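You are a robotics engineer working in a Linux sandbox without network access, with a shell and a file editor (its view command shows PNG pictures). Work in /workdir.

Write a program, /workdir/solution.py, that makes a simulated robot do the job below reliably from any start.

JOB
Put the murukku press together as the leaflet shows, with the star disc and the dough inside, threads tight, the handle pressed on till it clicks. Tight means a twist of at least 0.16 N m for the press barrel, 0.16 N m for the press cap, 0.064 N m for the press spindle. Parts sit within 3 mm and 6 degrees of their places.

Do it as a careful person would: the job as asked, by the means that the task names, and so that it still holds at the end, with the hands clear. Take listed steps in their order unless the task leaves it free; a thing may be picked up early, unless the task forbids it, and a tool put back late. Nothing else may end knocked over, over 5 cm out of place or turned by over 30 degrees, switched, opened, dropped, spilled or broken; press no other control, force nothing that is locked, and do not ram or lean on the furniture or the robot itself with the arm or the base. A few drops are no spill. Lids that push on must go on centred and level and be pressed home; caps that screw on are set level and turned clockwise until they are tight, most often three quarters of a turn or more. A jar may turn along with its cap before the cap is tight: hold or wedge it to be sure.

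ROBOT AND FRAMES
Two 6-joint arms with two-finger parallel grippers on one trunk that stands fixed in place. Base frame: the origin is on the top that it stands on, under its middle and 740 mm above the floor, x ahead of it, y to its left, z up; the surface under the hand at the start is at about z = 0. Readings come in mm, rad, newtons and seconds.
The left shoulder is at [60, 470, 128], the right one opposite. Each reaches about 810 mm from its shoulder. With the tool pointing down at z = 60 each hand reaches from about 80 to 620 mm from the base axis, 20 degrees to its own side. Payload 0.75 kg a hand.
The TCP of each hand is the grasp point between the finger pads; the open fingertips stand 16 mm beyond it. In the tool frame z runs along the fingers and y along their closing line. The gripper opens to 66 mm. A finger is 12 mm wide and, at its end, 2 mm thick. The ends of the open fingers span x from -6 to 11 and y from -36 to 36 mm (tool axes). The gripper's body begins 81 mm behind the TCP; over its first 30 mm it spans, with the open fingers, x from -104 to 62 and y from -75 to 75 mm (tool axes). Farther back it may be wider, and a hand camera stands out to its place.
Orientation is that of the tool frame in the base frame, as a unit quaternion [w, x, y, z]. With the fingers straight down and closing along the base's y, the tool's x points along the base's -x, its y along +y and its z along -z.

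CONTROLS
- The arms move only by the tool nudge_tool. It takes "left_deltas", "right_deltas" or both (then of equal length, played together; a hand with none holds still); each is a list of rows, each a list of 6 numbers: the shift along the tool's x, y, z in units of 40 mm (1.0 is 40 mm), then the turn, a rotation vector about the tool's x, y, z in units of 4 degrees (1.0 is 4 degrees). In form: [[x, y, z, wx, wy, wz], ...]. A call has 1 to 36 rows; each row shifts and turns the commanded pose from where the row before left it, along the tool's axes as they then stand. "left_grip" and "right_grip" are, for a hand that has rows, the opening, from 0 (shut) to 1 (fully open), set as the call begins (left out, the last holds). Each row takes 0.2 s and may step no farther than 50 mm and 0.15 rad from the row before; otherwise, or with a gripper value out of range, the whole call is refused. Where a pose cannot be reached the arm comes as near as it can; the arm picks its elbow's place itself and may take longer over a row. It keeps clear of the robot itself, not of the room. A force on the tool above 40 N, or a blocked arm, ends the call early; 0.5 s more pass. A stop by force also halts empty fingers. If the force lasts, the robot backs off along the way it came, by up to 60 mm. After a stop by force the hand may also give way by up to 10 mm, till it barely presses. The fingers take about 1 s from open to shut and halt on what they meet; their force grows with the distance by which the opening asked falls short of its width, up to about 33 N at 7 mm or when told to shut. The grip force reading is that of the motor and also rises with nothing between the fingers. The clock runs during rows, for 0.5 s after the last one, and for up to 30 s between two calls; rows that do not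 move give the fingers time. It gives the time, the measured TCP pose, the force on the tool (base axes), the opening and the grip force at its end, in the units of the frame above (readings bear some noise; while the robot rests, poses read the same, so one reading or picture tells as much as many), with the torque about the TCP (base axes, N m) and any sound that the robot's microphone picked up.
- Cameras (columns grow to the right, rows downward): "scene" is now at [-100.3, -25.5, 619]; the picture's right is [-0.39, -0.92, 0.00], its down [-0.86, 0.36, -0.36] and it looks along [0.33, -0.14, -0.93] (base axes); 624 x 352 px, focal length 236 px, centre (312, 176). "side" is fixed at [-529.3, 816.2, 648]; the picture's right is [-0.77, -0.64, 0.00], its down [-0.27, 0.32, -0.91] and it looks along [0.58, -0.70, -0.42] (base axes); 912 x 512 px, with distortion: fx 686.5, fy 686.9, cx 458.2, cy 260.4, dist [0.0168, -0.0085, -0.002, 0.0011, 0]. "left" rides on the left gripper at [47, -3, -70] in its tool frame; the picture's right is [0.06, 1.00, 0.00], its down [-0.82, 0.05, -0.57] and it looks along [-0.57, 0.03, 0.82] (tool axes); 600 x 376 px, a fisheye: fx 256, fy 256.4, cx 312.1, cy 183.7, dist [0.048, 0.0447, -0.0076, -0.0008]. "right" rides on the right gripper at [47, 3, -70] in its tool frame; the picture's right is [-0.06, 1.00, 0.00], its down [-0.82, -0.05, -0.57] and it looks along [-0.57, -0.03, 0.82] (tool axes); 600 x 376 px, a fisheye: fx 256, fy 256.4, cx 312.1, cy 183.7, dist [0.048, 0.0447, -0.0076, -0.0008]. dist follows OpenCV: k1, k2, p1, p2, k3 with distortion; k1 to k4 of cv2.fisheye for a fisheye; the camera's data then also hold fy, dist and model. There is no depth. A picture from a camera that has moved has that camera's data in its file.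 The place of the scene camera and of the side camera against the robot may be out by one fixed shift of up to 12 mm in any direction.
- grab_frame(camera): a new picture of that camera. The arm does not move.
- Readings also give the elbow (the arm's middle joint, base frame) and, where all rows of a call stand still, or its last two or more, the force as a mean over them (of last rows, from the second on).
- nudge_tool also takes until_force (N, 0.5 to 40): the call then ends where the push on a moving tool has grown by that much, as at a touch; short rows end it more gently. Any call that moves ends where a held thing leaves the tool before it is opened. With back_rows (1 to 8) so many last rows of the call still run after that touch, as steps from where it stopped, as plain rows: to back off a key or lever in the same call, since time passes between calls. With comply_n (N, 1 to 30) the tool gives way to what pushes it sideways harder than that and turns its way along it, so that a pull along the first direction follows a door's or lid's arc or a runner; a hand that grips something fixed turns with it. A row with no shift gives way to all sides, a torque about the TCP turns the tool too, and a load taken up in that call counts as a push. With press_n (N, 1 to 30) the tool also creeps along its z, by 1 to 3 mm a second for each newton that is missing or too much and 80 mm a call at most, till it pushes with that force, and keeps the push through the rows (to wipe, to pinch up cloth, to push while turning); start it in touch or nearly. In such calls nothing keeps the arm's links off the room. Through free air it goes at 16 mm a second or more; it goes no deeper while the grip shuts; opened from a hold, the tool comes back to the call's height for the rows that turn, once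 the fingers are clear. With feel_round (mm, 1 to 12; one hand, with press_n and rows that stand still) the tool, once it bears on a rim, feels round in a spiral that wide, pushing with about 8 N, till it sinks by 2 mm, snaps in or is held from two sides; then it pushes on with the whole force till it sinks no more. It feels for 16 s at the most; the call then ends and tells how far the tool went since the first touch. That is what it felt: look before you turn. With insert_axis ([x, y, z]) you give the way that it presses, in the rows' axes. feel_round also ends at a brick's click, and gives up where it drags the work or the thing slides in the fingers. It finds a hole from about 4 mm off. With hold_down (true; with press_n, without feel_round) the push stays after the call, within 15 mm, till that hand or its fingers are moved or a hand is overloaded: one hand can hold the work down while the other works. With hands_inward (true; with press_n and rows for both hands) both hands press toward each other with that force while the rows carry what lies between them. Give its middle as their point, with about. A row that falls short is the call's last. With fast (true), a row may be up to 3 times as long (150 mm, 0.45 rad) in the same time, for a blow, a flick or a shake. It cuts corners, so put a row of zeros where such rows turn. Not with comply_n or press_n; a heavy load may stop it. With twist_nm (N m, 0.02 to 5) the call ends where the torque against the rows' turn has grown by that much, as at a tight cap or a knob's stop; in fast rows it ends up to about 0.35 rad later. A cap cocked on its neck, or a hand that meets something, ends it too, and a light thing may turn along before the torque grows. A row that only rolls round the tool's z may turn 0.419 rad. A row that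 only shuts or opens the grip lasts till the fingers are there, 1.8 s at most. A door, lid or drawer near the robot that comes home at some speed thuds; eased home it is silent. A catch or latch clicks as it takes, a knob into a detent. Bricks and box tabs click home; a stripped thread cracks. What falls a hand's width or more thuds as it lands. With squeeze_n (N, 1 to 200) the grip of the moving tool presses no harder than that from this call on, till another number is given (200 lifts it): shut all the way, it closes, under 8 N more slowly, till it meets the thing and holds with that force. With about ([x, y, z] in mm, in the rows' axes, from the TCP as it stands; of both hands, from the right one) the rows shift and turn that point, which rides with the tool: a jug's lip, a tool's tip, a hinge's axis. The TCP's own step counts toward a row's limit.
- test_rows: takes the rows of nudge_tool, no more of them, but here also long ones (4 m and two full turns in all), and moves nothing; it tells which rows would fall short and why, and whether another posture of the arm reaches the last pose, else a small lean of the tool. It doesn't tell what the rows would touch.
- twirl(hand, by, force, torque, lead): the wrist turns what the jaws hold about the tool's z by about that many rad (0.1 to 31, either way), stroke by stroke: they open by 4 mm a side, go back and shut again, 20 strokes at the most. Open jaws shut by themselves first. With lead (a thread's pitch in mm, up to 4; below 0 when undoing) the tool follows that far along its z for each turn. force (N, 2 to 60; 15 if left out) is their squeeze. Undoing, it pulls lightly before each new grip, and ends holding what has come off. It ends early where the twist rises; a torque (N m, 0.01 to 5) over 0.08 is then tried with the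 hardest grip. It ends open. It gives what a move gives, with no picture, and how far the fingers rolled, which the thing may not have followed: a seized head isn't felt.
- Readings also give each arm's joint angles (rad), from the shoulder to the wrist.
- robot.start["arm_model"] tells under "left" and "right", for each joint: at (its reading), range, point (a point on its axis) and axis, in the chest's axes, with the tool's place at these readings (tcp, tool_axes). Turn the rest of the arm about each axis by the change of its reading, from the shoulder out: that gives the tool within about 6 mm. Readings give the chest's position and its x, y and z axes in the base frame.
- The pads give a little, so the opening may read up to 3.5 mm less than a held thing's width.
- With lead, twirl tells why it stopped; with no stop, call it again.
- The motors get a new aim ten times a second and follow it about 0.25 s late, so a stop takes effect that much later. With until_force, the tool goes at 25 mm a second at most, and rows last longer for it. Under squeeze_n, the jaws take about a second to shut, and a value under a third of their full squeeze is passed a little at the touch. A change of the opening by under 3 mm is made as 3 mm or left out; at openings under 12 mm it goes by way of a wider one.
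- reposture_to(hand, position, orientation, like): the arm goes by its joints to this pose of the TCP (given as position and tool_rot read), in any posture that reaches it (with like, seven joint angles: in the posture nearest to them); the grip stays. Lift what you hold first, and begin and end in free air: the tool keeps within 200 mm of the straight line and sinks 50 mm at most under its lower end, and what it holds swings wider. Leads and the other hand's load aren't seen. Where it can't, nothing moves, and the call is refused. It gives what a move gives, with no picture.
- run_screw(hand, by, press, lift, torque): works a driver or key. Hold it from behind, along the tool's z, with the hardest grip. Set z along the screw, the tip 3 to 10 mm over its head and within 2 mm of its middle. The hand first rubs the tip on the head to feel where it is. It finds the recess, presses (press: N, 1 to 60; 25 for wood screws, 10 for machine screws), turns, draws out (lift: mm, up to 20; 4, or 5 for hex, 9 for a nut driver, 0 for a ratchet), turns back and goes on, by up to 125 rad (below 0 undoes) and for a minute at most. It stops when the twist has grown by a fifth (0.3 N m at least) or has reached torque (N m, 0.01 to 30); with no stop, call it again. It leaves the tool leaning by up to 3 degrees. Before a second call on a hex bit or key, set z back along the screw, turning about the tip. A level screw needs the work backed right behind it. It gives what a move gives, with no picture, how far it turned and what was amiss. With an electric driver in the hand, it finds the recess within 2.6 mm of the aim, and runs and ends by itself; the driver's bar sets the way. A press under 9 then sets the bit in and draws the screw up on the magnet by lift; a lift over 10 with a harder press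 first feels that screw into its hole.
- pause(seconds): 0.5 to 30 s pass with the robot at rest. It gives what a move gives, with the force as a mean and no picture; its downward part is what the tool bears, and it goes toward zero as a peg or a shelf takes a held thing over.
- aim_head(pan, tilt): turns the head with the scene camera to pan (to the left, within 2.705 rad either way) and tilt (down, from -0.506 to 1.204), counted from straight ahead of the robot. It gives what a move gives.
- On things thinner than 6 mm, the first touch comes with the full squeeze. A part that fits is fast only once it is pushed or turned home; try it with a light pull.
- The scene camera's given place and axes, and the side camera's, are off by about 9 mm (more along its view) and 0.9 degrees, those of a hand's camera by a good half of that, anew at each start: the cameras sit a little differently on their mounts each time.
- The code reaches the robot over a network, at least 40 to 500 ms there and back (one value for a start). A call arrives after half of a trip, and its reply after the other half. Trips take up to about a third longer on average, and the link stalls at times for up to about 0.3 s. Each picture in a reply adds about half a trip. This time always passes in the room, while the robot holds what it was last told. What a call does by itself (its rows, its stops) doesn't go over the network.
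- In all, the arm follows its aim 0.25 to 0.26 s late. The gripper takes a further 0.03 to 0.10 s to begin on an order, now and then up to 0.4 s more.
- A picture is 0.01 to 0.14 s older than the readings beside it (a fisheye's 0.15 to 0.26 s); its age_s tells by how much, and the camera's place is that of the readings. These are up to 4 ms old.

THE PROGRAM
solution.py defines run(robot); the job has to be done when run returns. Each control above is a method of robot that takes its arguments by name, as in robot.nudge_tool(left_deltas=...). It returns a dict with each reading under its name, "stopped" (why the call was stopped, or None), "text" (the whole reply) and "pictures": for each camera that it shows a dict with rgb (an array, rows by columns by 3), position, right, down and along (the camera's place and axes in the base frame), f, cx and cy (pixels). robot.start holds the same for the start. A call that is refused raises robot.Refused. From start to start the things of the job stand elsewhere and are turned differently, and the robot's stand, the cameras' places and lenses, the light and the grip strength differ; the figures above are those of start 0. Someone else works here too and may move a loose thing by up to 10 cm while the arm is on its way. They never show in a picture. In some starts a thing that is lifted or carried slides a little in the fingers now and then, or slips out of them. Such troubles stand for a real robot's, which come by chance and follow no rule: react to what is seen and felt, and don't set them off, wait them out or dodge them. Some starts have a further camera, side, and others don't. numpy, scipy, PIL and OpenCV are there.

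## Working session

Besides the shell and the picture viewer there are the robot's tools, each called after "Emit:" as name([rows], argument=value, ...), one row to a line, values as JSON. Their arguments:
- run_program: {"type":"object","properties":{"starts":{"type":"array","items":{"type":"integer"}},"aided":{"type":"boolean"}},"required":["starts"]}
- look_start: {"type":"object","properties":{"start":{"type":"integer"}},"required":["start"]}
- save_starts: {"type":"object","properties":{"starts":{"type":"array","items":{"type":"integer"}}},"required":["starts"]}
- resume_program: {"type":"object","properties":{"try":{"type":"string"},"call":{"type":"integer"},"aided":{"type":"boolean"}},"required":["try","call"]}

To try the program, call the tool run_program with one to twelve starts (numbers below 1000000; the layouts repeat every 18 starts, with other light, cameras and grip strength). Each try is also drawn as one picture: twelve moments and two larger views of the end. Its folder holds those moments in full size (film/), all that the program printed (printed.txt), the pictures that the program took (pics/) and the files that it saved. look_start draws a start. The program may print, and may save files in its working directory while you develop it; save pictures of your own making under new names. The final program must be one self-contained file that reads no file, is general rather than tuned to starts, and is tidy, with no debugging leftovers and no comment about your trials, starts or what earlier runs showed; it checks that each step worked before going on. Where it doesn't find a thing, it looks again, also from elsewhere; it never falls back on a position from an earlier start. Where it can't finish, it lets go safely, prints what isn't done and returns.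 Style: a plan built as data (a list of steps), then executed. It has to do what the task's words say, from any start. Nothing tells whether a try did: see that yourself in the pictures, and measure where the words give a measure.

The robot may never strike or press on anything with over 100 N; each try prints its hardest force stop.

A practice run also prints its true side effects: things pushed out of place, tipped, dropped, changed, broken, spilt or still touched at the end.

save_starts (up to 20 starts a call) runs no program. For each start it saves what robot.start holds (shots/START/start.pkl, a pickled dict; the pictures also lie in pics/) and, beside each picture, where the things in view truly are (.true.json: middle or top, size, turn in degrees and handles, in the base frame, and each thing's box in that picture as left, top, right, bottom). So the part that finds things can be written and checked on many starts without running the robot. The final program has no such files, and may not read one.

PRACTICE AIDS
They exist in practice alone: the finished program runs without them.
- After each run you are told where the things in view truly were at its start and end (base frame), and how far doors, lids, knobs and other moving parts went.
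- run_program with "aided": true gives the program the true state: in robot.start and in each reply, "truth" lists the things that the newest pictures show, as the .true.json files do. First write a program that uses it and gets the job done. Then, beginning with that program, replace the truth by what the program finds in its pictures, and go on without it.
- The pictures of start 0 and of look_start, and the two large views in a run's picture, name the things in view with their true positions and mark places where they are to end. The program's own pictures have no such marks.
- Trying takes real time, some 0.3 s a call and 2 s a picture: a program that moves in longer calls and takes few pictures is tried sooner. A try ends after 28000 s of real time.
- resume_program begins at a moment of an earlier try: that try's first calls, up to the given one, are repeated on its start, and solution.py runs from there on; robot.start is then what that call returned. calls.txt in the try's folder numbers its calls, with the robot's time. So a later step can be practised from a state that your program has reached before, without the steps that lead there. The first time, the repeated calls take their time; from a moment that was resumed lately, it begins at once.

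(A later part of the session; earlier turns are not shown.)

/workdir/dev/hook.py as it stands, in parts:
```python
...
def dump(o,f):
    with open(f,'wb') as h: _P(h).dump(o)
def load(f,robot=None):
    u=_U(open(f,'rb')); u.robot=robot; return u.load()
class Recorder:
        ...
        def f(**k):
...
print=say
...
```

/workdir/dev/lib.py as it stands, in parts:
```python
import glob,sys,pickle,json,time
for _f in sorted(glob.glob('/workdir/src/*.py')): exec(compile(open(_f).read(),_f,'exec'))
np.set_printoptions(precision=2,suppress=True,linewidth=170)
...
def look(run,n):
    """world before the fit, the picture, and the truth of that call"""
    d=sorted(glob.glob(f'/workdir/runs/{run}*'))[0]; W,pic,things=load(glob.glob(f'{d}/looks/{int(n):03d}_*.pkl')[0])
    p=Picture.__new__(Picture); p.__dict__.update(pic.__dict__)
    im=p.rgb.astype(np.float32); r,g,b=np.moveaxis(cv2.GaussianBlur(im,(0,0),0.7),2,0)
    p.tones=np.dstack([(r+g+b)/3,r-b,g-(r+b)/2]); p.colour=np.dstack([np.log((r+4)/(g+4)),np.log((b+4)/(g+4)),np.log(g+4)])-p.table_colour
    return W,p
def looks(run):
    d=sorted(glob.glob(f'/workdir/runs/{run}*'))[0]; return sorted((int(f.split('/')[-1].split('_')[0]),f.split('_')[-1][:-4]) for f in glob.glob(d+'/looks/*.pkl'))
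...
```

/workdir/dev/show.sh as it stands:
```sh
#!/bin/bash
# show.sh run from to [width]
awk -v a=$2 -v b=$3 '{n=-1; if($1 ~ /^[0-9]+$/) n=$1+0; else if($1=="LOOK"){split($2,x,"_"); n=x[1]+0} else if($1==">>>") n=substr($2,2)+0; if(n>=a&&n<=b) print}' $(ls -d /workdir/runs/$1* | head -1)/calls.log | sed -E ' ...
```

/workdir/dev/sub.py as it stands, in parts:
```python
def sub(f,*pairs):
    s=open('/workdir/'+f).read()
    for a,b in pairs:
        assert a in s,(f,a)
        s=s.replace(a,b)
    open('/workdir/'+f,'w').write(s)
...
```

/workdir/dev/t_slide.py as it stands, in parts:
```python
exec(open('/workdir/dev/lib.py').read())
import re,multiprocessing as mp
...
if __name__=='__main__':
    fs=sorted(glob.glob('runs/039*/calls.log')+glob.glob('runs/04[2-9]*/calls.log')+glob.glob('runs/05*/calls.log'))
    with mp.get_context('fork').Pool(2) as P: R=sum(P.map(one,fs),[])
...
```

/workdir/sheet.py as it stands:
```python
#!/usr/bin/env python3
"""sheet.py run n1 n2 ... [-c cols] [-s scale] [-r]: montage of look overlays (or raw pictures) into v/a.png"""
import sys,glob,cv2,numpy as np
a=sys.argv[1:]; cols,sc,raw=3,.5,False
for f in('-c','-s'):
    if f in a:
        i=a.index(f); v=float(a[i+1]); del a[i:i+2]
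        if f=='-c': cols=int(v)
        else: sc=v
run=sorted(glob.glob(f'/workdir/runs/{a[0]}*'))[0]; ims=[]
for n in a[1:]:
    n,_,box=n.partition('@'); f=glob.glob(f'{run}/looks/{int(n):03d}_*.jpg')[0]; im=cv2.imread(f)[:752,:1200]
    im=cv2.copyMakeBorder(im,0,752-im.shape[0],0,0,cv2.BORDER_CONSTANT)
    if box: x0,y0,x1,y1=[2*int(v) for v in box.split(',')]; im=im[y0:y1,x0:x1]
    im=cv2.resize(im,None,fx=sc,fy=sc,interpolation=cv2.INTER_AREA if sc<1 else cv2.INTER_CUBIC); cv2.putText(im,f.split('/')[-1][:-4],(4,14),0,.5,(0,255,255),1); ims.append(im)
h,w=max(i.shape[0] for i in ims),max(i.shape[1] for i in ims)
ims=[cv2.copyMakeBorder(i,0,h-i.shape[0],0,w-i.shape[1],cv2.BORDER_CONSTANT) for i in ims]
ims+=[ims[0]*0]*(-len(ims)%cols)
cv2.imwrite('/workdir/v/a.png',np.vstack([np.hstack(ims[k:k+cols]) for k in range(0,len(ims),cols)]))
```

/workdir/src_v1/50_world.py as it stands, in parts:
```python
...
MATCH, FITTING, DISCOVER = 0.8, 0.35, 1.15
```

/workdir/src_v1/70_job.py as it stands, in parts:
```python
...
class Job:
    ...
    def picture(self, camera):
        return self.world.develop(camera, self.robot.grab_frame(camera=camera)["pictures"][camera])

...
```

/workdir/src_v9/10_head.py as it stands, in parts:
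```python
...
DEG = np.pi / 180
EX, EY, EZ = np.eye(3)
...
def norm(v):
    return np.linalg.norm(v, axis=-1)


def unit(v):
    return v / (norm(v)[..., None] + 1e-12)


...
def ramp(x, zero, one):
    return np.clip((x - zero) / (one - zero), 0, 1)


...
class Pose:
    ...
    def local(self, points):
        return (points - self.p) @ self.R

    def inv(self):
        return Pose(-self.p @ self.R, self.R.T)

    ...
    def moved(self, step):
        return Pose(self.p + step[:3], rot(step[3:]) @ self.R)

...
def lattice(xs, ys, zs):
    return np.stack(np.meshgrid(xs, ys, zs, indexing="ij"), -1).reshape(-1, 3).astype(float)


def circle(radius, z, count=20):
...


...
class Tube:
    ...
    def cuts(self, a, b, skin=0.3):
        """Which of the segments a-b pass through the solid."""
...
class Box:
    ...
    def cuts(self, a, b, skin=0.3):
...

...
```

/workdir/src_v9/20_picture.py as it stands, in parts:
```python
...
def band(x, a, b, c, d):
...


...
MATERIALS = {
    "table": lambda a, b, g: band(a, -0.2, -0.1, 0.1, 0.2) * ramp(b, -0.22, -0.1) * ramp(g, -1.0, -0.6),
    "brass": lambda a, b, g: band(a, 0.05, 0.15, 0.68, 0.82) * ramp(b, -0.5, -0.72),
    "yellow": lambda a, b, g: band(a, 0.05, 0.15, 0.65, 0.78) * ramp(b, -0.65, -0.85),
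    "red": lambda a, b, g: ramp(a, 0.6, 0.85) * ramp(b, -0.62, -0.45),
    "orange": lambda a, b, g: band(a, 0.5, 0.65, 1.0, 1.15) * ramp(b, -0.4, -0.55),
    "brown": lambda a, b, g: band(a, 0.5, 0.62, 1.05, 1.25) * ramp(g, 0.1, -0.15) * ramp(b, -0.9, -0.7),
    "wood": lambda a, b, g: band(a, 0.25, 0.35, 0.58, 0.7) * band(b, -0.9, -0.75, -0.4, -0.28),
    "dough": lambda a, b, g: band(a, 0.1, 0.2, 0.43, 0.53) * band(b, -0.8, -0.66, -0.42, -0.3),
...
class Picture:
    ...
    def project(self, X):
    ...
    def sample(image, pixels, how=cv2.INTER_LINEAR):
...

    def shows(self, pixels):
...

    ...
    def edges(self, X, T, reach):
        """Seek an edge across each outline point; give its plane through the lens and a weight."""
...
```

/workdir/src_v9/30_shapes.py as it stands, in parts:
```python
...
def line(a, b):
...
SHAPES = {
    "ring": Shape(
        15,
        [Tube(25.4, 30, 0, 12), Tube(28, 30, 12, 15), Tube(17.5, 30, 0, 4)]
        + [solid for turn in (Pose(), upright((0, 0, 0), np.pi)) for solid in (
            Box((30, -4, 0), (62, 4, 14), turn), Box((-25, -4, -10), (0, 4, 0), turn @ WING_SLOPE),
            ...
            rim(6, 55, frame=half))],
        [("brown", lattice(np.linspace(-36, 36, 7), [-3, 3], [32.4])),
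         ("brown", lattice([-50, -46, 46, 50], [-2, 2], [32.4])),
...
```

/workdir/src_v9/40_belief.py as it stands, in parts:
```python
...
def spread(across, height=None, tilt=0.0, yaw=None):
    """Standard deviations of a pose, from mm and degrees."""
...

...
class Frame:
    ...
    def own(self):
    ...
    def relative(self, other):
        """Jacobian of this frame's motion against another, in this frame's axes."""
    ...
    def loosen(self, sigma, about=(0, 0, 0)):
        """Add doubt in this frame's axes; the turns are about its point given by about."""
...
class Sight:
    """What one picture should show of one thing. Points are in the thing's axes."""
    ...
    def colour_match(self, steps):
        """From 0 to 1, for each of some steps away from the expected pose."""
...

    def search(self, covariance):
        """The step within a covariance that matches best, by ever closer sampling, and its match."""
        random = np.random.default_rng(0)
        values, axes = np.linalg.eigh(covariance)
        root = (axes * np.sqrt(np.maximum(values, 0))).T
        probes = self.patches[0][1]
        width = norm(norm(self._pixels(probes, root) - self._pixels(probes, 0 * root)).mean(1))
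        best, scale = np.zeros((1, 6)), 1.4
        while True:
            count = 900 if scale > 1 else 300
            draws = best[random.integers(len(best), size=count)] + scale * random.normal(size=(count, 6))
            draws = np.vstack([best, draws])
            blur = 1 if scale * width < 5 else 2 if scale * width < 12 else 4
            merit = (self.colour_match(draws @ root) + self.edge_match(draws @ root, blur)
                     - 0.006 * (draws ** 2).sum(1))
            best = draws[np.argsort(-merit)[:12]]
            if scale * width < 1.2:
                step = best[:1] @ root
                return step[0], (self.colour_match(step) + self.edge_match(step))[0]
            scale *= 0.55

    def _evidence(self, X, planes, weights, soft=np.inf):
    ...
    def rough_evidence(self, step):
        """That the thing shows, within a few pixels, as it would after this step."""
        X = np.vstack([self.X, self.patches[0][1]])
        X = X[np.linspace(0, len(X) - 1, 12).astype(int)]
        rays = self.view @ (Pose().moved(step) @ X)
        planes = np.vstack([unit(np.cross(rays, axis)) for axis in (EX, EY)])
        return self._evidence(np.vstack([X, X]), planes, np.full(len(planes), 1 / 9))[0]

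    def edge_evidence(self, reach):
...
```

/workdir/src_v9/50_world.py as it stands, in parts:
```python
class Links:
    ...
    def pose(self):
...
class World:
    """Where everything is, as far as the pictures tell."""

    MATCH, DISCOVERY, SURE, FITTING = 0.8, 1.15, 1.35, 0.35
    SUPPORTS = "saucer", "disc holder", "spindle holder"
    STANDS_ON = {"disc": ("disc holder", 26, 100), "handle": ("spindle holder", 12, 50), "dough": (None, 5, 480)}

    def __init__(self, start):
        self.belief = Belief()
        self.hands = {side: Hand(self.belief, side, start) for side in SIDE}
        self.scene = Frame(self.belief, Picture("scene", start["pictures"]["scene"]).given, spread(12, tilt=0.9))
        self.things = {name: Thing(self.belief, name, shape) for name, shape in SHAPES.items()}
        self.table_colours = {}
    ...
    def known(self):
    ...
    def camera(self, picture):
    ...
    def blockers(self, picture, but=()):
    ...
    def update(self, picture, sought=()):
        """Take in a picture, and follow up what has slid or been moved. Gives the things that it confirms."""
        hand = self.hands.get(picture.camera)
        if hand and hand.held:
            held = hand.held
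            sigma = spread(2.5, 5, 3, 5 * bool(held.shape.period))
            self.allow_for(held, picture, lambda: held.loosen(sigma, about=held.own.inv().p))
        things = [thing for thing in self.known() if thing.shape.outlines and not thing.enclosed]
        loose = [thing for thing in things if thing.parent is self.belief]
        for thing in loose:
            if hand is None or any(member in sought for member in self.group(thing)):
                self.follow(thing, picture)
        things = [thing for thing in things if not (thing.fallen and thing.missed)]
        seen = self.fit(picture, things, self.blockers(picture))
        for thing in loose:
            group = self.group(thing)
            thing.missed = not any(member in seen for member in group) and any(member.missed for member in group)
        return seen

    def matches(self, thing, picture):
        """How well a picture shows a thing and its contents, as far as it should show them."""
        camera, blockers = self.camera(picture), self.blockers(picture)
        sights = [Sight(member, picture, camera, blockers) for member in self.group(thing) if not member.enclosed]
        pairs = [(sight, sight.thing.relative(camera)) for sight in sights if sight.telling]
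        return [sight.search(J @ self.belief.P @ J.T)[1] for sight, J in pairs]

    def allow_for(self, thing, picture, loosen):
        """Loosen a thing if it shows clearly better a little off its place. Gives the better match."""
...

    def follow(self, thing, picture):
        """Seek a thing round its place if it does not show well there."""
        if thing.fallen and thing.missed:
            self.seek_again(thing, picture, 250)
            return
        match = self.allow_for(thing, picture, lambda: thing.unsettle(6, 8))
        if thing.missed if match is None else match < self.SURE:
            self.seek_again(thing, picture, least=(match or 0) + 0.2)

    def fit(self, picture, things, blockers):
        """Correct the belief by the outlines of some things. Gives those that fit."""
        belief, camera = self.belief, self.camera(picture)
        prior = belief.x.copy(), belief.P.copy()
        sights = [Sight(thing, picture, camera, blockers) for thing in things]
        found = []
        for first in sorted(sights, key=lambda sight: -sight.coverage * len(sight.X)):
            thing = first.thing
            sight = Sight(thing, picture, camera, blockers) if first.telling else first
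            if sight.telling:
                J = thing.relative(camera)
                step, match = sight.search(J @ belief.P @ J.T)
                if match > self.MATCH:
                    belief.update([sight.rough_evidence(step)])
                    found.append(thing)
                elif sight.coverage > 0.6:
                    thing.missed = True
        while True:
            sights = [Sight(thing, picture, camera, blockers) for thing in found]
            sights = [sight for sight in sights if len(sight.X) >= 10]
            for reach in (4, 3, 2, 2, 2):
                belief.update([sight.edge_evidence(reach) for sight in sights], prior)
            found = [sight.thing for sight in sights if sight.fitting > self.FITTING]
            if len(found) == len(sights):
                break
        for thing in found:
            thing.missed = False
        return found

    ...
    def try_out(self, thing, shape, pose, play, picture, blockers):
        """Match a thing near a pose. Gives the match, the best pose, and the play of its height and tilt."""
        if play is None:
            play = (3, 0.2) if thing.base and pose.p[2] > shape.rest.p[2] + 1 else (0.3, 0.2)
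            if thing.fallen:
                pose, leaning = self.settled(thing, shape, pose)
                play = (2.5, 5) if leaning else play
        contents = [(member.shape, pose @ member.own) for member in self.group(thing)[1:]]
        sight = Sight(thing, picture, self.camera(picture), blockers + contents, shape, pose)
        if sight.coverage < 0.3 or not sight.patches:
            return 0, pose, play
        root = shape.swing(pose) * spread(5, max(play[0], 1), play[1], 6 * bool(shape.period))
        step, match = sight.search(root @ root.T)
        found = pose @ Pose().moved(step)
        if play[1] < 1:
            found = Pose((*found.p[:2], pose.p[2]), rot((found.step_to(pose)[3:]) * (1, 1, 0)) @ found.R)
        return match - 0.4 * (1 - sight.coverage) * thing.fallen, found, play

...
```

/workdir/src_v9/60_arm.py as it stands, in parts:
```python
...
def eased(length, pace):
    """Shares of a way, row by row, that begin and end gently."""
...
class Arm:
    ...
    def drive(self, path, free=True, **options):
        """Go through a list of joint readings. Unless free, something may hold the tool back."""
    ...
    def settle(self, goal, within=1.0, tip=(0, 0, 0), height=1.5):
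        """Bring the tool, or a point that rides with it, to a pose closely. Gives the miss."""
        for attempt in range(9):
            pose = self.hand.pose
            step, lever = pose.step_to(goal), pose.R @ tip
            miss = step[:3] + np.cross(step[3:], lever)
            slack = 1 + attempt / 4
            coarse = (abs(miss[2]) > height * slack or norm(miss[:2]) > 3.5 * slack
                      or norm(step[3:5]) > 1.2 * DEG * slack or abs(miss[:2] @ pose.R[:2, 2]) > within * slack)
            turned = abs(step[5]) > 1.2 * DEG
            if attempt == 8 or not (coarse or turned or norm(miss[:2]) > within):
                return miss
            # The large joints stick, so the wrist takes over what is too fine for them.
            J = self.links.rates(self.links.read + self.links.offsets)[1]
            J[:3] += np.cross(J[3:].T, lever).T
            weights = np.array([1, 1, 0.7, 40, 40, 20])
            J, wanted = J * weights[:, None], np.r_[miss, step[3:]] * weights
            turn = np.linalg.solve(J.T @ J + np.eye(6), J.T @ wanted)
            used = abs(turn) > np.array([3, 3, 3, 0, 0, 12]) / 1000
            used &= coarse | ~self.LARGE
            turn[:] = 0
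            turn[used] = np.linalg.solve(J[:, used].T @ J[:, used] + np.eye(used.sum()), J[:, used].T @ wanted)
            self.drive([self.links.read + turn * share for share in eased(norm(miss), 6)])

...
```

```bash
cd /workdir && cat dev/hook.py
```

```text
import io as _io, os as _os, pickle as _pk, time as _time, traceback as _tb, builtins as _bi
_TN={'press foot ring':'ring','star disc':'disc','roll of dough':'dough','press piston':'piston','press barrel':'barrel','press cap':'cap','press spindle':'spindle','press handle':'handle','steel saucer':'saucer','spindle holder':'spindle holder','disc holder':'disc holder'}
np.set_printoptions(precision=1,suppress=True,linewidth=200)
class _P(_pk.Pickler):
    def persistent_id(s,o):
        if isinstance(o,type) and globals().get(o.__name__) is o: return ('c',o.__name__)
        if isinstance(o,Squashed): return ('q',float(o.scale[1]))
        if o is ASKEW: return ('c','ASKEW')
        if isinstance(o,Toppled): return ('t',next((k,toppled(k).index(o)) for k in LANDINGS if o.solids is SHAPES[k].solids))
        if isinstance(o,Shape): return ('s',next((k for k,v in SHAPES.items() if v is o),None))
        if isinstance(o,Sight): return ('s',None)
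        if isinstance(o,Recorder): return ('r',0)
class _U(_pk.Unpickler):
    def persistent_load(s,i): return globals()[i[1].replace('ON_EDGE','ASKEW')] if i[0]=='c' else SHAPES.get(i[1]) if i[0]=='s' else Squashed(SHAPES['dough'],i[1]) if i[0]=='q' else (toppled(i[1])[0] if isinstance(i[1],str) else toppled(i[1][0])[i[1][1]]) if i[0]=='t' else s.robot
def dump(o,f):
    with open(f,'wb') as h: _P(h).dump(o)
def load(f,robot=None):
    u=_U(open(f,'rb')); u.robot=robot; return u.load()
class Recorder:
    def __init__(s,robot): s.real=robot; s.start=robot.start; s.Refused=robot.Refused; s.n=0; s.t=0; s.truth={}; s.log=open('calls.log','w'); s.note(robot.start); s.calls=[]
    def note(s,r):
        T=r.get('truth') or []
        for t in (T['things'] if isinstance(T,dict) else T):
            if t['name'] in _TN: s.truth[_TN[t['name']]]=(s.n,t)
    def __getattr__(s,name):
        def f(**k):
            try: r=getattr(s.real,name)(**k)
            except s.Refused as e: s.log.write(f'REFUSED {name} {e}\n'); raise
            s.n+=1; s.note(r); a={kk:(len(v) if 'deltas' in kk else np.round(v,2).tolist() if isinstance(v,(list,float)) else v) for kk,v in k.items()}
            h=k.get('hand') or ('left' if 'left_deltas' in k else 'right'); s.t=r.get('time_s') or s.t
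            keep={kk:v for kk,v in r.items() if kk not in('pictures','text','truth')}; s.calls.append((s.n,name,k,keep))
            known=('time_s','chest','head pan','left_','right_','left joints','right joints')
            extra=' | '.join(l for l in r['text'].split('\n') if l and not l.startswith(known)) if name!='grab_frame' else ''
            if name!='grab_frame':
                s.log.write(f"{s.n} {name[:5]} {str(a).replace('_deltas','').replace(chr(39),'')} t={r.get('time_s')} "+' '.join(f"{kk[0]}={r.get(h+'_'+kk)}".replace(', ',',') for kk in ('position','force','torque','width','gripper_force') if h+'_'+kk in r)+f" {extra}\n"); s.log.flush()
            return r
        return f
REC=None
_SIGHTS={}; _MATCH={}
_ee=Sight.edge_evidence
def _ee2(self,reach): _SIGHTS[self.thing.name]=self; return _ee(self,reach)
Sight.edge_evidence=_ee2
_se=Sight.search
def _se2(self,c):
    r=_se(self,c); _MATCH.setdefault(self.thing.name,[]).append((r[1],self.coverage)); return r
Sight.search=_se2
def _short(n): return n[:4]+'H'*('holder' in n)
_update=World.update
def _logged_update(self,picture,sought=()):
    if REC is None: return _update(self,picture,sought)
    _os.makedirs('looks',exist_ok=True); name=f'looks/{REC.n:03d}_{picture.camera}'
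    maps,picture.maps=picture.maps,{}
    t,c=picture.tones,picture.colour; picture.tones=picture.colour=None
    dump((self,picture,[t.name for t in sought]),name+'.pkl'); picture.maps,picture.tones,picture.colour=maps,t,c
    _SIGHTS.clear(); _MATCH.clear(); was={t:t.own for t in self.known()}
    cam=self.camera(picture); before=cam.pose; found=_update(self,picture,sought); d=before.step_to(cam.pose)
    im=cv2.resize((255*(picture.rgb[...,::-1]/255.)**.8).astype(np.uint8),None,fx=2,fy=2,interpolation=cv2.INTER_CUBIC)
    o=[]
    for t in found:
        s=_SIGHTS[t.name]
        for u in picture.project((cam.pose.inv()@t.pose)@s.X): cv2.circle(im,tuple(int(v) for v in np.round(u*2+.5)),1,(0,255,0),-1)
        n,T=REC.truth.get(t.name,(-1,None)); e=''
        if n==REC.n and 'holder' not in t.name and t.name!='saucer': e='['+','.join(f'{v:.1f}' for v in t.pose@(T['size'][2]/2*EZ)-T['centre'])+']'
        mv=was[t].step_to(t.own); big=norm(mv[:3])>4 or norm(mv[3:])>3*DEG
        o.append(f"{_short(t.name)}:{s.fitting:.2f}{e}"+(f"MOVED{mv[:3].round().astype(int).tolist()}{(mv[3:]/DEG).round().astype(int).tolist()}".replace(' ','') if big else ''))
    cv2.imwrite(name+'.jpg',im)
    miss=[f"{_short(n)}(m{m[-1][0]:.2f},c{m[-1][1]:.1f}{',f%.2f'%_SIGHTS[n].fitting if n in _SIGHTS else ''}){'!'*self[n].missed}" for n,m in _MATCH.items() if n in self.things and self[n] not in found]
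    REC.log.write(f"   LOOK {name[6:]} d={norm(d[:3]):.1f}/{norm(d[3:])/DEG:.1f} {' '.join(o)}{' MISS '+' '.join(miss) if miss else ''}\n"); REC.log.flush()
    return found
World.update=_logged_update
def note(*a):
    REC.log.write(f'>>> @{REC.n} '+' '.join(map(str,a))+'\n'); REC.log.flush()
def say(*a):
    _bi.print(f'@{REC.n}',*[x if "Traceback" in str(x) or "File" in str(x) or "TEST" in str(x) else str(x)[:90] for x in a]); note(*a)
print=say
def ty(*names): return ' '.join(f"{n[:4]}@{REC.truth[n][0]} {[int(v) for v in REC.truth[n][1]['centre'][:2]]} yaw{REC.truth[n][1]['yaw']:.0f} z{REC.truth[n][1]['foot_top_z'][0]:.0f} t{REC.truth[n][1]['tilt']}" for n in names if n in REC.truth)
def _traced(name):
    f=getattr(Job,name)
    def g(self,*a,**k):
        r=f(self,*a,**k); W=self.world
        t=next((W[x] if isinstance(x,str) else x for x in a if isinstance(x,(str,Thing))),None)
        e=f"{t.name} est{self.in_press(t).p} t{t.pose.tilt/DEG:.1f} y{self.in_press(t).yaw/DEG:.0f} turned={self.turned.get(t,0):.2f}" if t else ''
        note(name,e,'|',ty(*dict.fromkeys([t.name if t else 'ring','ring']))); return r
    setattr(Job,name,g)
for _n in ('make_room','pick_up','examine','fetch','bring','inspect','set_on','grip_in_press','stroke','tighten','press_home','take_off'):
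    _traced(_n)
_so=Job.star_offset
def _so2(self,p):
    r=_so(self,p); note('star',round(r,2)); return r
Job.star_offset=_so2
_do=Job.dough_offset
def _do2(self):
    r=_do(self); T=REC.truth; note('DOUGH',r[:2],'%.1f'%norm(r),'true',(np.array(T['dough'][1]['centre'])-T['barrel'][1]['centre'])[:2] if T else ''); return r
Job.dough_offset=_do2
def _loud(f):
    def g(*a,**k):
        try: return f(*a,**k)
        except Failed as e:
            if f.__name__=='recover': note('RECOVER FAILED',e)
            raise
        except Exception: say(_tb.format_exc()[-500:]); raise
    return g
PLAN[:]=[(t,_loud(f),*a) for t,f,*a in PLAN]; Job.recover=_loud(Job.recover)
_carry_out=carry_out
def carry_out(job,title,*a):
    pics,job.pictures=job.pictures,{}; dump((job,[s[0] for s in PLAN].index(title)),f'state_{REC.n}.pkl'); job.pictures=pics; note('STEP',title,f't={REC.t} cpu={_time.process_time():.0f}')
    return _carry_out(job,title,*a)
_run=run
RESUME=None
def run(robot):
    global REC
    REC=robot=Recorder(robot)
    try:
        if RESUME:
            job,first=load(RESUME,robot); REC.n=int(RESUME.split('_')[-1][:-4])
            for step in PLAN[first:]:
                if not carry_out(job,*step): job.give_up(); say('GAVE UP'); break
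        else: _run(robot)
        note('END',f't={REC.t} cpu={_time.process_time():.0f}')
    except Exception:
        say(_tb.format_exc()[-700:])
    finally:
        _pk.dump(REC.calls,open('calls.pkl','wb'))
```

```bash
cd /workdir && python3 - <<'E'
import sys; sys.path.insert(0,'dev')
from sub import *
sub('src/40_belief.py',
('''        """That the thing shows, within a few pixels, as it would after this step."""
        X = np.vstack([self.X, self.patches[0][1]])
        X = X[np.linspace(0, len(X) - 1, 12).astype(int)]
        rays = self.view @ (Pose().moved(step) @ X)
        planes = np.vstack([unit(np.cross(rays, axis)) for axis in (EX, EY)])
        return self._evidence(np.vstack([X, X]), planes, np.full(len(planes), 1 / 9))[0]
''','''        """That the outline shows, within a few pixels, as it would after this step."""
        some, view = np.linspace(0, len(self.X) - 1, 24).astype(int), self.view @ Pose().moved(step)
        planes = unit(np.cross(view @ self.X[some], self.T[some] @ view.R.T))
        return self._evidence(self.X[some], planes, np.full(len(planes), 1 / 9))[0]

    def fitting_after(self, step):
        """The share of the outline that has an edge within a pixel after a step."""
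        view = self.view @ Pose().moved(step)
        planes, weights = self.picture.edges(view @ self.X, self.T @ view.R.T, 2)
        return np.mean((abs((planes * unit(view @ self.X)).sum(1)) * self.picture.focal[0] < 1) * weights)
'''),
('''    def search(self, covariance):
        """The step within a covariance that matches best, by ever closer sampling, and its match."""
        random = np.random.default_rng(0)
''','''    def search(self, covariance=None):
        """The step that matches best within a covariance, or else within the belief, and its match."""
        if covariance is None:
            J = self.thing.relative(self.camera)
            covariance = J @ self.thing.belief.P @ J.T
        random = np.random.default_rng(0)
'''))
sub('src/50_world.py',
('''        if hand and hand.held:
            held = hand.held
            sigma = spread(2.5, 5, 3, 5 * bool(held.shape.period))
            self.allow_for(held, picture, lambda: held.loosen(sigma, about=held.own.inv().p))
''','''        if hand and hand.held:
            self.allow_for_sliding(hand.held, picture)
'''),
('''        pairs = [(sight, sight.thing.relative(camera)) for sight in sights if sight.telling]
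        return [sight.search(J @ self.belief.P @ J.T)[1] for sight, J in pairs]
''','''        return [sight.search()[1] for sight in sights if sight.telling]
'''),
('''    def follow(self, thing, picture):
''','''    def allow_for_sliding(self, held, picture):
        """Loosen a held thing if its outline no longer fits and it shows better a little off its place."""
        sight = Sight(held, picture, self.camera(picture), self.blockers(picture))
        if sight.telling and sight.fitting_after(sight.search()[0]) < self.UNMOVED:
            sigma = spread(2.5, 5, 3, 5 * bool(held.shape.period))
            self.allow_for(held, picture, lambda: held.loosen(sigma, about=held.own.inv().p))

    def follow(self, thing, picture):
'''),
('''                J = thing.relative(camera)
                step, match = sight.search(J @ belief.P @ J.T)
''','''                step, match = sight.search()
'''),
('''    MATCH, DISCOVERY, SURE, FITTING = 0.8, 1.15, 1.35, 0.35
''','''    MATCH, DISCOVERY, SURE = 0.8, 1.15, 1.35    # matches of colours and edges together, 2 at the most
    FITTING, UNMOVED = 0.35, 0.47               # shares of an outline
'''),
('''            if thing.fallen:
                pose, leaning''','''            if thing.fallen and shape is not SHAPES["handle"]:
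                pose, leaning'''))
sub('src/60_arm.py',
('''            self.drive([self.links.read + turn * share for share in eased(norm(miss), 6)])''',
'''            self.drive([self.links.read + turn * share for share in eased(max(norm(miss), 60 * norm(turn)), 6)])'''))
E
cat > dev/t_ab.py <<'E'
import sys
_src=sys.argv[1]
exec(open('/workdir/dev/lib.py').read().replace('/workdir/src/','/workdir/'+_src+'/'))
def one(run):
    out={}
    for n,cam in looks(run):
        try:
            d=sorted(glob.glob(f'/workdir/runs/{run}*'))[0]; names=load(glob.glob(f'{d}/looks/{int(n):03d}_*.pkl')[0])[2]
            W,p=look(run,n)
        except Exception as e: print(run,n,e); continue
        seen=W.update(p,[W[k] for k in names]); c=W.camera(p).pose
        out[run,n,cam]={t.name:(c.local(t.middle),c.R.T@t.pose.R,W.hands['left'].held is t or W.hands['right'].held is t) for t in seen},[t.name for t in W.known() if t.missed]
    return out
R={}
for run in sys.argv[3:]: R.update(one(run))
pickle.dump(R,open(sys.argv[2],'wb'))
E
cat > dev/t_abc.py <<'E'
import pickle,sys,numpy as np
A,B=(pickle.load(open(f,'rb')) for f in sys.argv[1:3]); D=[]
for k in A:
    (a,am),(b,bm)=A[k],B[k]; o=[]
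    if set(a)!=set(b): o.append(f'lost {set(a)-set(b) or ""} won {set(b)-set(a) or ""}')
    if set(am)!=set(bm): o.append(f'missed {am}->{bm}')
    for n in set(a)&set(b):
        d=np.linalg.norm(a[n][0]-b[n][0]); D.append(d); t=np.degrees(np.linalg.norm(a[n][1][:,2]-b[n][1][:,2]))
        if d>1.2 or t>2: o.append(f'{n}{"(held)"*a[n][2]} {d:.1f}mm {t:.1f}deg')
    if o: print(*k,*o)
print(len(A),np.percentile(D,[50,90,99]))
E
export OMP_NUM_THREADS=1; R="052_start67 052_start68 052_start71 052_start76 052_start77 051_start65 049_start58 046_start56"
time (python3 dev/t_ab.py src_v9 /tmp/A.pkl $R & python3 dev/t_ab.py src /tmp/B.pkl $R; wait); python3 dev/t_abc.py /tmp/A.pkl /tmp/B.pkl
```

```text
052_start67 67 left spindle holder 1.6mm 0.1deg ring 2.0mm 0.2deg
052_start67 468 right handle(held) 1.1mm 6.4deg
052_start67 485 right handle(held) 1.3mm 6.1deg
052_start67 495 right handle(held) 1.3mm 0.7deg
052_start67 504 right disc holder 1.8mm 0.1deg
052_start67 580 right lost  won {'ring'} handle(held) 1.8mm 7.2deg
052_start67 585 right handle(held) 1.9mm 4.4deg
052_start67 598 right handle(held) 1.7mm 1.9deg
052_start67 620 right handle(held) 1.8mm 0.7deg
052_start67 625 right handle(held) 1.5mm 2.7deg
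052_start67 689 right lost {'handle'} won 
052_start68 26 right lost {'disc holder'} won 
052_start68 65 left disc(held) 7.0mm 9.2deg
052_start68 68 left disc(held) 3.4mm 4.6deg
052_start68 93 left disc 3.8mm 3.6deg
052_start68 129 left disc 1.4mm 5.7deg
052_start68 186 left disc 1.1mm 20.3deg
052_start68 218 left disc 1.8mm 4.4deg
052_start68 240 left lost  won {'disc'}
052_start68 245 left disc 3.5mm 10.3deg
052_start68 297 scene disc 2.2mm 4.2deg
052_start68 396 left disc 1.9mm 4.2deg
052_start71 71 left handle 1.5mm 0.1deg spindle holder 1.4mm 0.1deg ring 1.5mm 0.3deg
052_start71 217 left lost {'ring'} won 
052_start71 366 right disc holder 1.2mm 0.1deg
052_start71 454 scene handle 1.0mm 9.0deg
052_start71 481 right handle 1.3mm 9.4deg
052_start71 505 right handle(held) 0.4mm 2.7deg
052_start71 520 right handle(held) 1.5mm 0.3deg
052_start71 578 right handle(held) 0.5mm 2.8deg
052_start76 0 scene handle 1.3mm 0.1deg
052_start76 128 left barrel(held) 2.0mm 3.1deg
052_start77 12 left missed ['handle']->[]
052_start77 192 left lost  won {'dough'}
052_start77 199 left dough 1.6mm 2.7deg
052_start77 306 right disc holder 2.1mm 0.1deg
052_start77 396 right lost  won {'ring'}
052_start77 452 scene handle 1.9mm 5.4deg
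052_start77 459 right handle 0.4mm 2.3deg
052_start77 516 right lost {'handle'} won 
051_start65 28 right lost {'disc'} won 
051_start65 99 left ring 1.5mm 0.0deg
051_start65 216 scene dough 1.2mm 4.5deg
051_start65 427 right piston 1.7mm 1.4deg
049_start58 117 left lost {'barrel'} won 
049_start58 147 right lost  won {'piston'} ring 1.9mm 0.2deg
049_start58 162 left lost  won {'spindle holder'}
049_start58 277 left dough 2.2mm 3.7deg
046_start56 134 scene barrel 1.4mm 2.7deg
046_start56 182 right barrel(held) 4.4mm 3.0deg
046_start56 185 right barrel(held) 4.3mm 2.9deg
046_start56 352 scene lost  won {'piston'}
046_start56 445 right lost  won {'cap'}
046_start56 501 scene lost  won {'ring'} missed ['ring', 'cap']->['cap']
1244 [0.01145623 0.07190091 0.87878597]
real	6m40.180s
user	13m3.126s
sys	0m1.819s
```

```bash
cd /workdir && for a in "052_start77 516" "051_start65 28" "049_start58 117" "052_start71 217" "052_start68 26"; do set -- $a; dev/show.sh $1 $2 $2 250 | grep "^  L"; done; dev/show.sh 052_start77 470 560 250 | grep -E "^  L|>>>|heard"; python3 sheet.py 052_start77 516 -c 1 -s 0.7
```

```text
  L516_right d=0.6/0.1 cap:0.90[0.5,-0.2,0.7] hand:0.95[0.0,-0.1,-1.3] ring:0.98[0.5,-0.3,0.7]
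  L028_right d=0.1/0.0 ring:0.82[-2.9,-2.9,0.3] disc:0.94[-0.1,-5.6,-0.5]
  L117_left d=0.2/0.0 barr:0.52[-6.7,4.7,-0.3]
  L217_left d=0.6/0.1 barr:0.57[-4.2,-0.1,0.5] pist:0.84[-4.2,-0.2,-1.0] spin:0.89[-3.9,-1.2,-0.9] ring:0.86[-4.3,-0.4,0.7]
  L026_right d=0.6/0.1 ring:0.76[3.8,-0.9,0.2] disc:0.93[4.8,-4.5,-0.6]
  L471_right d=0.3/0.1 hand:0.91[0.3,0.3,-0.2] ring:0.95[0.9,0.6,0.7]
  L476_right d=0.2/0.1 ring:0.93[0.9,0.6,0.7] MISS hand(m1.13,c0.8,f0.20)
>>> @476 pick_up handle est[-146.1 -175.5   68.6] t7.2 y-125 turned=0.00 | hand@476 [218, -229] yaw-68 z69 t1 ring@476 [156, -9] yaw-124 z0 t0
>>> @476 fetch handle est[-146.1 -175.5   68.6] t7.2 y-125 turned=0.00 | hand@476 [218, -229] yaw-68 z69 t1 ring@476 [156, -9] yaw-124 z0 t0
  L477_scene d=0.0/0.0 cap:0.71[0.7,0.7,0.7] spin:0.87[0.2,0.9,0.0] ring:0.87[0.8,0.6,0.6] hand:1.00[-2.2,-0.2,-1.3]
  L479_right d=0.6/0.2 hand:0.93[0.4,0.0,0.6]MOVED[1,0,-2][-3,2,0] spin:0.71[0.8,0.2,0.0] cap:0.62[1.4,-0.1,0.7] MISS ring(m0.17,c0.4)
  L483_right d=0.9/0.4 hand:0.94[0.5,0.5,-1.1] cap:0.88[1.5,1.3,0.7]
  L488_right d=0.2/0.1 hand:0.96[0.9,0.8,-0.3] cap:0.85[1.7,1.3,0.7]
>>> @490 bring handle est[ -0.1   0.6 215.1] t0.4 y180 turned=0.00 | hand@490 [156, -8] yaw-124 z215 t4 ring@490 [156, -9] yaw-124 z0 t0
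  L494_right d=0.3/0.1 hand:0.93[1.4,0.7,-0.1] cap:0.83[1.8,1.6,0.7]
>>> @494 STEP press the handle on till it clicks t=1199.1 cpu=56
>>> @494 set_on handle est[ -1.9  -1.  200.2] t0.4 y180 turned=0.00 | hand@494 [156, -10] yaw-124 z200 t2 ring@494 [156, -9] yaw-124 z0 t0
  L499_left d=0.1/0.1 ring:0.79[1.7,0.9,0.6]
  L501_left d=0.0/0.0 
  L506_left d=0.0/0.0 
  L516_right d=0.6/0.1 cap:0.90[0.5,-0.2,0.7] hand:0.95[0.0,-0.1,-1.3] ring:0.98[0.5,-0.3,0.7]
528 {right: 5} t=1274.3 p=[149.0,2.9,244.4] f=[1.5,1.0,18.3] w=0.0 g=25.9 heard: snap
  L534_right d=0.7/0.1 hand:0.94[-0.1,-0.4,-0.1] cap:0.94[0.7,-0.5,0.7]
>>> @534 inspect handle est[ -0.2   0.5 196.3] t0.5 y179 turned=0.00 | hand@534 [156, -9] yaw-124 z197 t0 ring@534 [156, -9] yaw-123 z0 t0
>>> @534 STEP take the hands away t=1284.8 cpu=58
>>> @538 The press is assembled.
>>> @538 END t=1305.8 cpu=58
```

View /workdir/v/a.png

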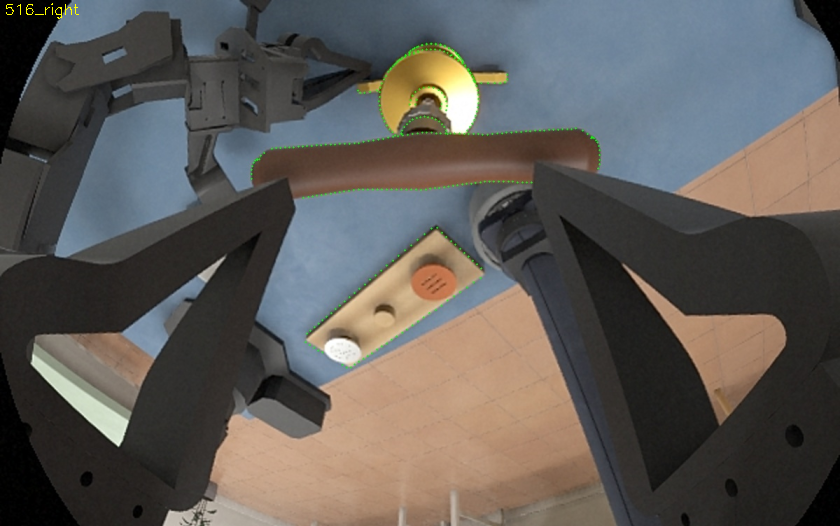

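```bash
cd /workdir && cat > /tmp/d.py <<'E'
import sys
exec(open('/workdir/dev/lib.py').read().replace('/workdir/src/','/workdir/'+sys.argv[1]+'/'))
_s=Sight.search
def s2(self,*a):
    r=_s(self,*a); print('  search',self.thing.name,r[0][:3],r[0][3:]/DEG,'%.2f col %.2f cov %.2f n %d'%(r[1],self.colour_match(r[0][None])[0],self.coverage,len(self.X))); return r
Sight.search=s2
_e=Sight.edge_evidence
def e2(self,reach):
    r=_e(self,reach); print('%s:%.2f'%(self.thing.name[:6],self.fitting),end=' '); return r
Sight.edge_evidence=e2
for run,n in (('052_start77',516),('051_start65',28),('049_start58',117)):
    W,p=look(run,n); print('\n',run,n); print([t.name for t in W.update(p,[])])
E
python3 /tmp/d.py src
```

```text
 052_start77 516
  search cap [-0.4  0.7 -0.1] [-0.   0.1 -0.8] 1.46 col 0.72 cov 0.75 n 93
  search disc holder [-0.6 -0.5  0.3] [-0.2 -0.1 -0.2] 1.80 col 0.90 cov 0.92 n 68
  search ring [0.7 2.  0.3] [ 0.3 -0.   0.7] 1.62 col 0.82 cov 0.29 n 47
cap:0.86 disc h:0.65 ring:1.00 cap:0.88 disc h:0.79 ring:1.00 cap:0.89 disc h:0.87 ring:1.00 cap:0.90 disc h:0.87 ring:1.00 cap:0.90 disc h:0.85 ring:1.00 ['cap', 'disc holder', 'ring']

 051_start65 28
  search ring [ 0.3 -0.1  0.2] [0.  0.1 0. ] 1.76 col 0.94 cov 0.74 n 217
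  search disc holder [ 0.  -1.4 -0.4] [ 0.2 -0.1  0.1] 1.80 col 0.94 cov 0.35 n 47
ring:0.81 disc h:0.57 ring:0.81 disc h:0.62 ring:0.81 disc h:0.66 ring:0.81 disc h:0.62 ring:0.81 disc h:0.62 ['ring', 'disc holder']

 049_start58 117
  search barrel [-0.3  0.3 -0.7] [ 0.1 -0.3  0.2] 1.49 col 0.98 cov 1.00 n 231
  search spindle holder [ 0.1 -0.2 -1.4] [-0.1  0.1 -0.1] 1.82 col 0.98 cov 0.46 n 46
barrel:0.31 spindl:0.94 barrel:0.39 spindl:1.00 barrel:0.39 spindl:1.00 barrel:0.36 spindl:1.00 barrel:0.34 spindl:1.00 spindl:0.91 spindl:1.00 spindl:1.00 spindl:1.00 spindl:1.00 ['spindle holder']
```

```bash
cd /workdir && cat > dev/c_brown.py <<'E'
exec(open('/workdir/dev/lib.py').read())
import multiprocessing as mp,re
P=np.vstack([lattice([-36,-28,-20,-12,12,20,28,36],[-3,3],[31.6]),lattice([-50,-46,46,50],[-2,2],[32.4])])
def one(f):
    run=f.split('/')[1]; out=[]; k=0
    for l in open(f):
        m=re.match(r'\s+LOOK (\d+)_(left|right|scene).* hand:0.[789]',l)
        if not m: continue
        k+=1
        if m[2]=='scene' and k%4: continue
        try: W,p=look(run,m[1])
        except Exception: return out
        t=W['handle']
        if t.base is None or t.shape is not SHAPES['handle']: continue
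        if t not in W.fit(p,[t],W.blockers(p)): continue
        v=W.camera(p).pose.inv()@t.pose; eye=v.inv().p; u=p.project(v@P); ok=p.shows(u)&~t.shape.cuts(P,eye[None])
        for o,at in W.blockers(p,[t]): ok&=~o.cuts(at.local(t.pose@P),at.local(t.pose@eye)[None])
        kind='scene' if m[2]=='scene' else 'held' if isinstance(t.parent,Hand) else 'near'
        h=W['spindle holder']; Q=h.pose@lattice(np.linspace(-100,100,21),np.linspace(-36,36,9),[10]); c=W.camera(p).pose
        uq=p.project(c.local(Q)); okq=p.shows(uq)
        for o,at in W.blockers(p,[h]): okq&=~o.cuts(at.local(Q),at.local(c.p)[None],-3)
        out.append((run,kind,p.sample(p.colour,u)[ok],p.sample(p.colour,uq)[okq],p.colour[p.usable==0][::300]))
    return out
fs=sorted(glob.glob('runs/039*/calls.log')+glob.glob('runs/042*/calls.log')+glob.glob('runs/052*/calls.log'))
with mp.get_context('fork').Pool(2) as Pl: R=sum(Pl.map(one,fs),[])
pickle.dump(R,open('/tmp/brown.pkl','wb'))
E
OMP_NUM_THREADS=1 python3 dev/c_brown.py; cat > /tmp/b.py <<'E'
exec(open('/workdir/dev/lib.py').read())
R=pickle.load(open('/tmp/brown.pkl','rb'))
ims=[]
for kind in ('scene','near','held'):
    H=np.vstack([r[2] for r in R if r[1]==kind]); Wd=np.vstack([r[3] for r in R if r[1]==kind])
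    col=[]
    for fy in (lambda C:(0.5-(C[:,0]+C[:,1]))*400,lambda C:(1-C[:,2])*160):
        im=np.full((400,500,3),255,np.uint8)
        for C,c in ((Wd,(255,128,0)),(H,(0,0,255))):
            for x,y in zip(C[:,0]*400,fy(C)): cv2.circle(im,(int(x),int(y)),0,c,-1)
        for x in range(0,500,80): cv2.line(im,(x,0),(x,400),(200,200,200))
        for y in range(0,400,80): cv2.line(im,(0,y),(500,y),(200,200,200))
        col.append(im)
    ims.append(np.vstack(col)); print(kind,len(H),MATERIALS['brown'](*H.T).mean(),MATERIALS['brown'](*Wd.T).mean())
cv2.imwrite('v/a.png',np.hstack(ims))
E
python3 /tmp/b.py
```

```text
scene 2359 0.6464765 0.0019422859
near 15412 0.44094858 0.002106912
held 3608 0.39135167 0.0012384169
```

View /workdir/v/a.png

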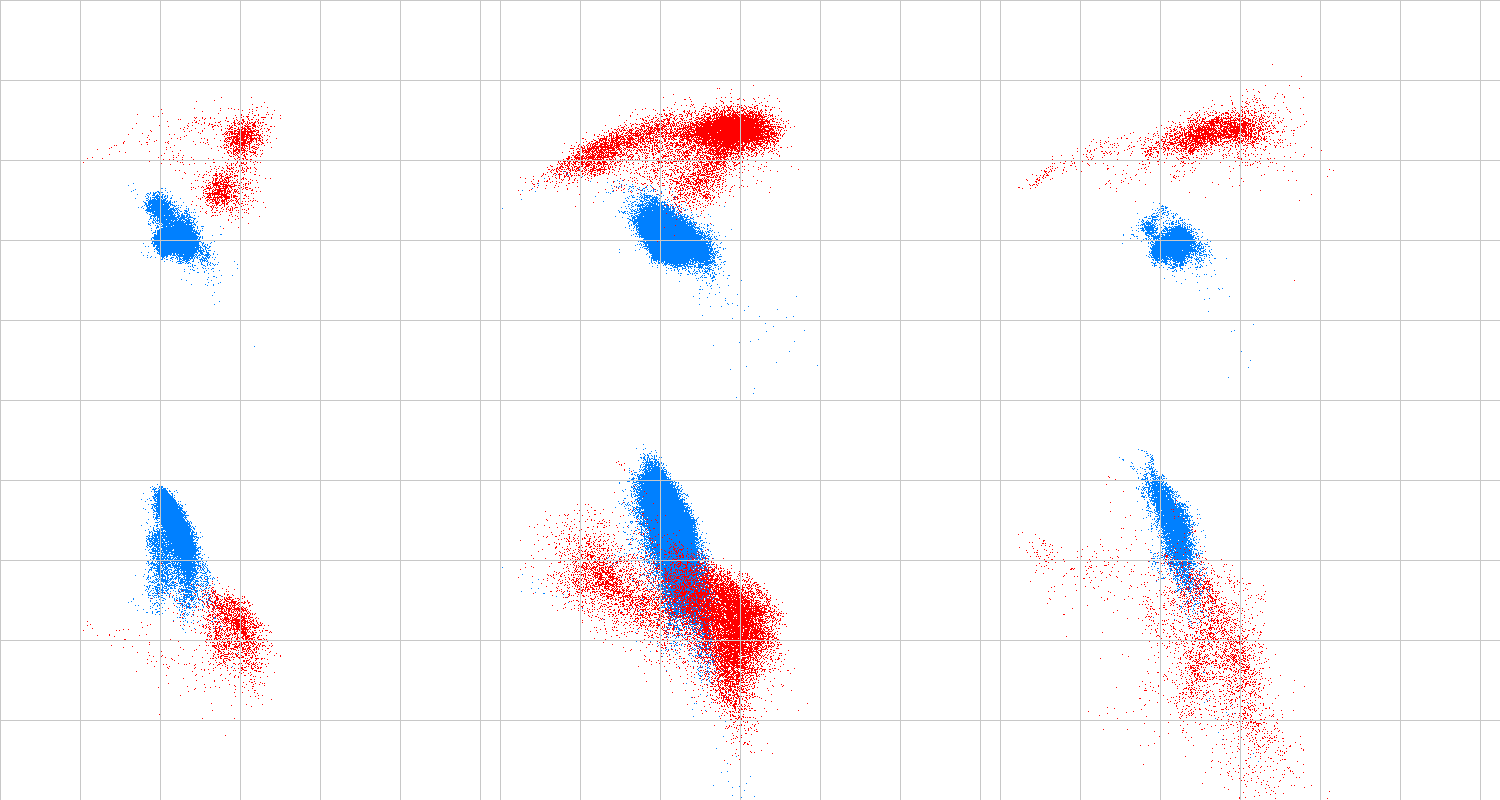

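```bash
cd /workdir && python3 - <<'E'
import sys; sys.path.insert(0,'dev')
from sub import *
sub('src/20_picture.py',
('''    "brown": lambda a, b, g: band(a, 0.5, 0.62, 1.05, 1.25) * ramp(g, 0.1, -0.15) * ramp(b, -0.9, -0.7),
''','''    "brown": lambda a, b, g: (band(a, 0.15, 0.25, 0.7, 0.8) * band(1.3 * a + b, 0.12, 0.19, 0.45, 0.6)
                              * ramp(g, 0.3, 0.05)),
'''))
sub('src/30_shapes.py',
('''lattice(np.linspace(-36, 36, 7), [-3, 3], [32.4])''','''lattice([-36, -28, -20, -12, 12, 20, 28, 36], [-3, 3], [31.6])'''))
E
python3 /tmp/b.py; cat dev/t_init.py; cat dev/t_drops.py | head -40; grep -c orange src/*.py
```

```text
scene 2359 0.9263693 0.001279338
near 15412 0.93628395 0.00019997549
held 3608 0.9515067 0.0
exec(open('/workdir/dev/lib.py').read())
for st in map(int,sys.argv[1:]):
    S=pickle.load(open(f'/workdir/shots/{st}/start.pkl','rb')); t0=time.time()
    W=World(S); pic=W.develop('scene',S['pictures']['scene']); W.take_stock(pic); seen=W.update(pic); T=start_truth(st)
    off=np.median([W[n].pose.p-T[n].p for n in T if W[n].base and n!='leaflet'],axis=0)
    bad=[f"{n}:{(W[n].pose.p-T[n].p-off).round()}" if W[n].base else f"{n}:NONE" for n in T if not W[n].base or norm(W[n].pose.p-T[n].p-off)>9]
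    print(st,f'{time.time()-t0:.1f}s',bad,'unseen',[t.name for t in W.known() if t not in seen and t.name!='leaflet'],'missed',[t.name for t in W.known() if t.missed])
import glob,sys,numpy as np
np.set_printoptions(precision=1,suppress=True,linewidth=200)
rows=[dict(eval(l),run=f[5:-10]) for r in sys.argv[1:] for f in sorted(glob.glob(f'runs/{r}*/drops.txt')) for l in open(f)]
for r in sorted(rows,key=lambda r:(r['lean'],r['b'],r['grasp'],r['rest'],r['way'])):
    a=np.radians(r['way']); M=np.array([[np.cos(a),-np.sin(a)],[np.sin(a),np.cos(a)]])
    T=lambda v:np.array(v[:2])@M
    print(r['run'][4:],r['lean'],r['b'],r['grasp'],'way',r['way'],'z',r['z0'],'t',r['t0'],'mid0',T(r['mid0']),'est',T(r['est']),'ax',T(r['ax']),'->',T(r['after']),T(r['est1']),'|%.1f|'%np.hypot(*r['after'][:2]),r['after'][:2],'t1',r['t1'],'y',r['y0'],r['y1'])
src/10_head.py:0
src/20_picture.py:1
src/30_shapes.py:0
src/40_belief.py:0
src/50_world.py:0
src/60_arm.py:0
src/70_job.py:0
```

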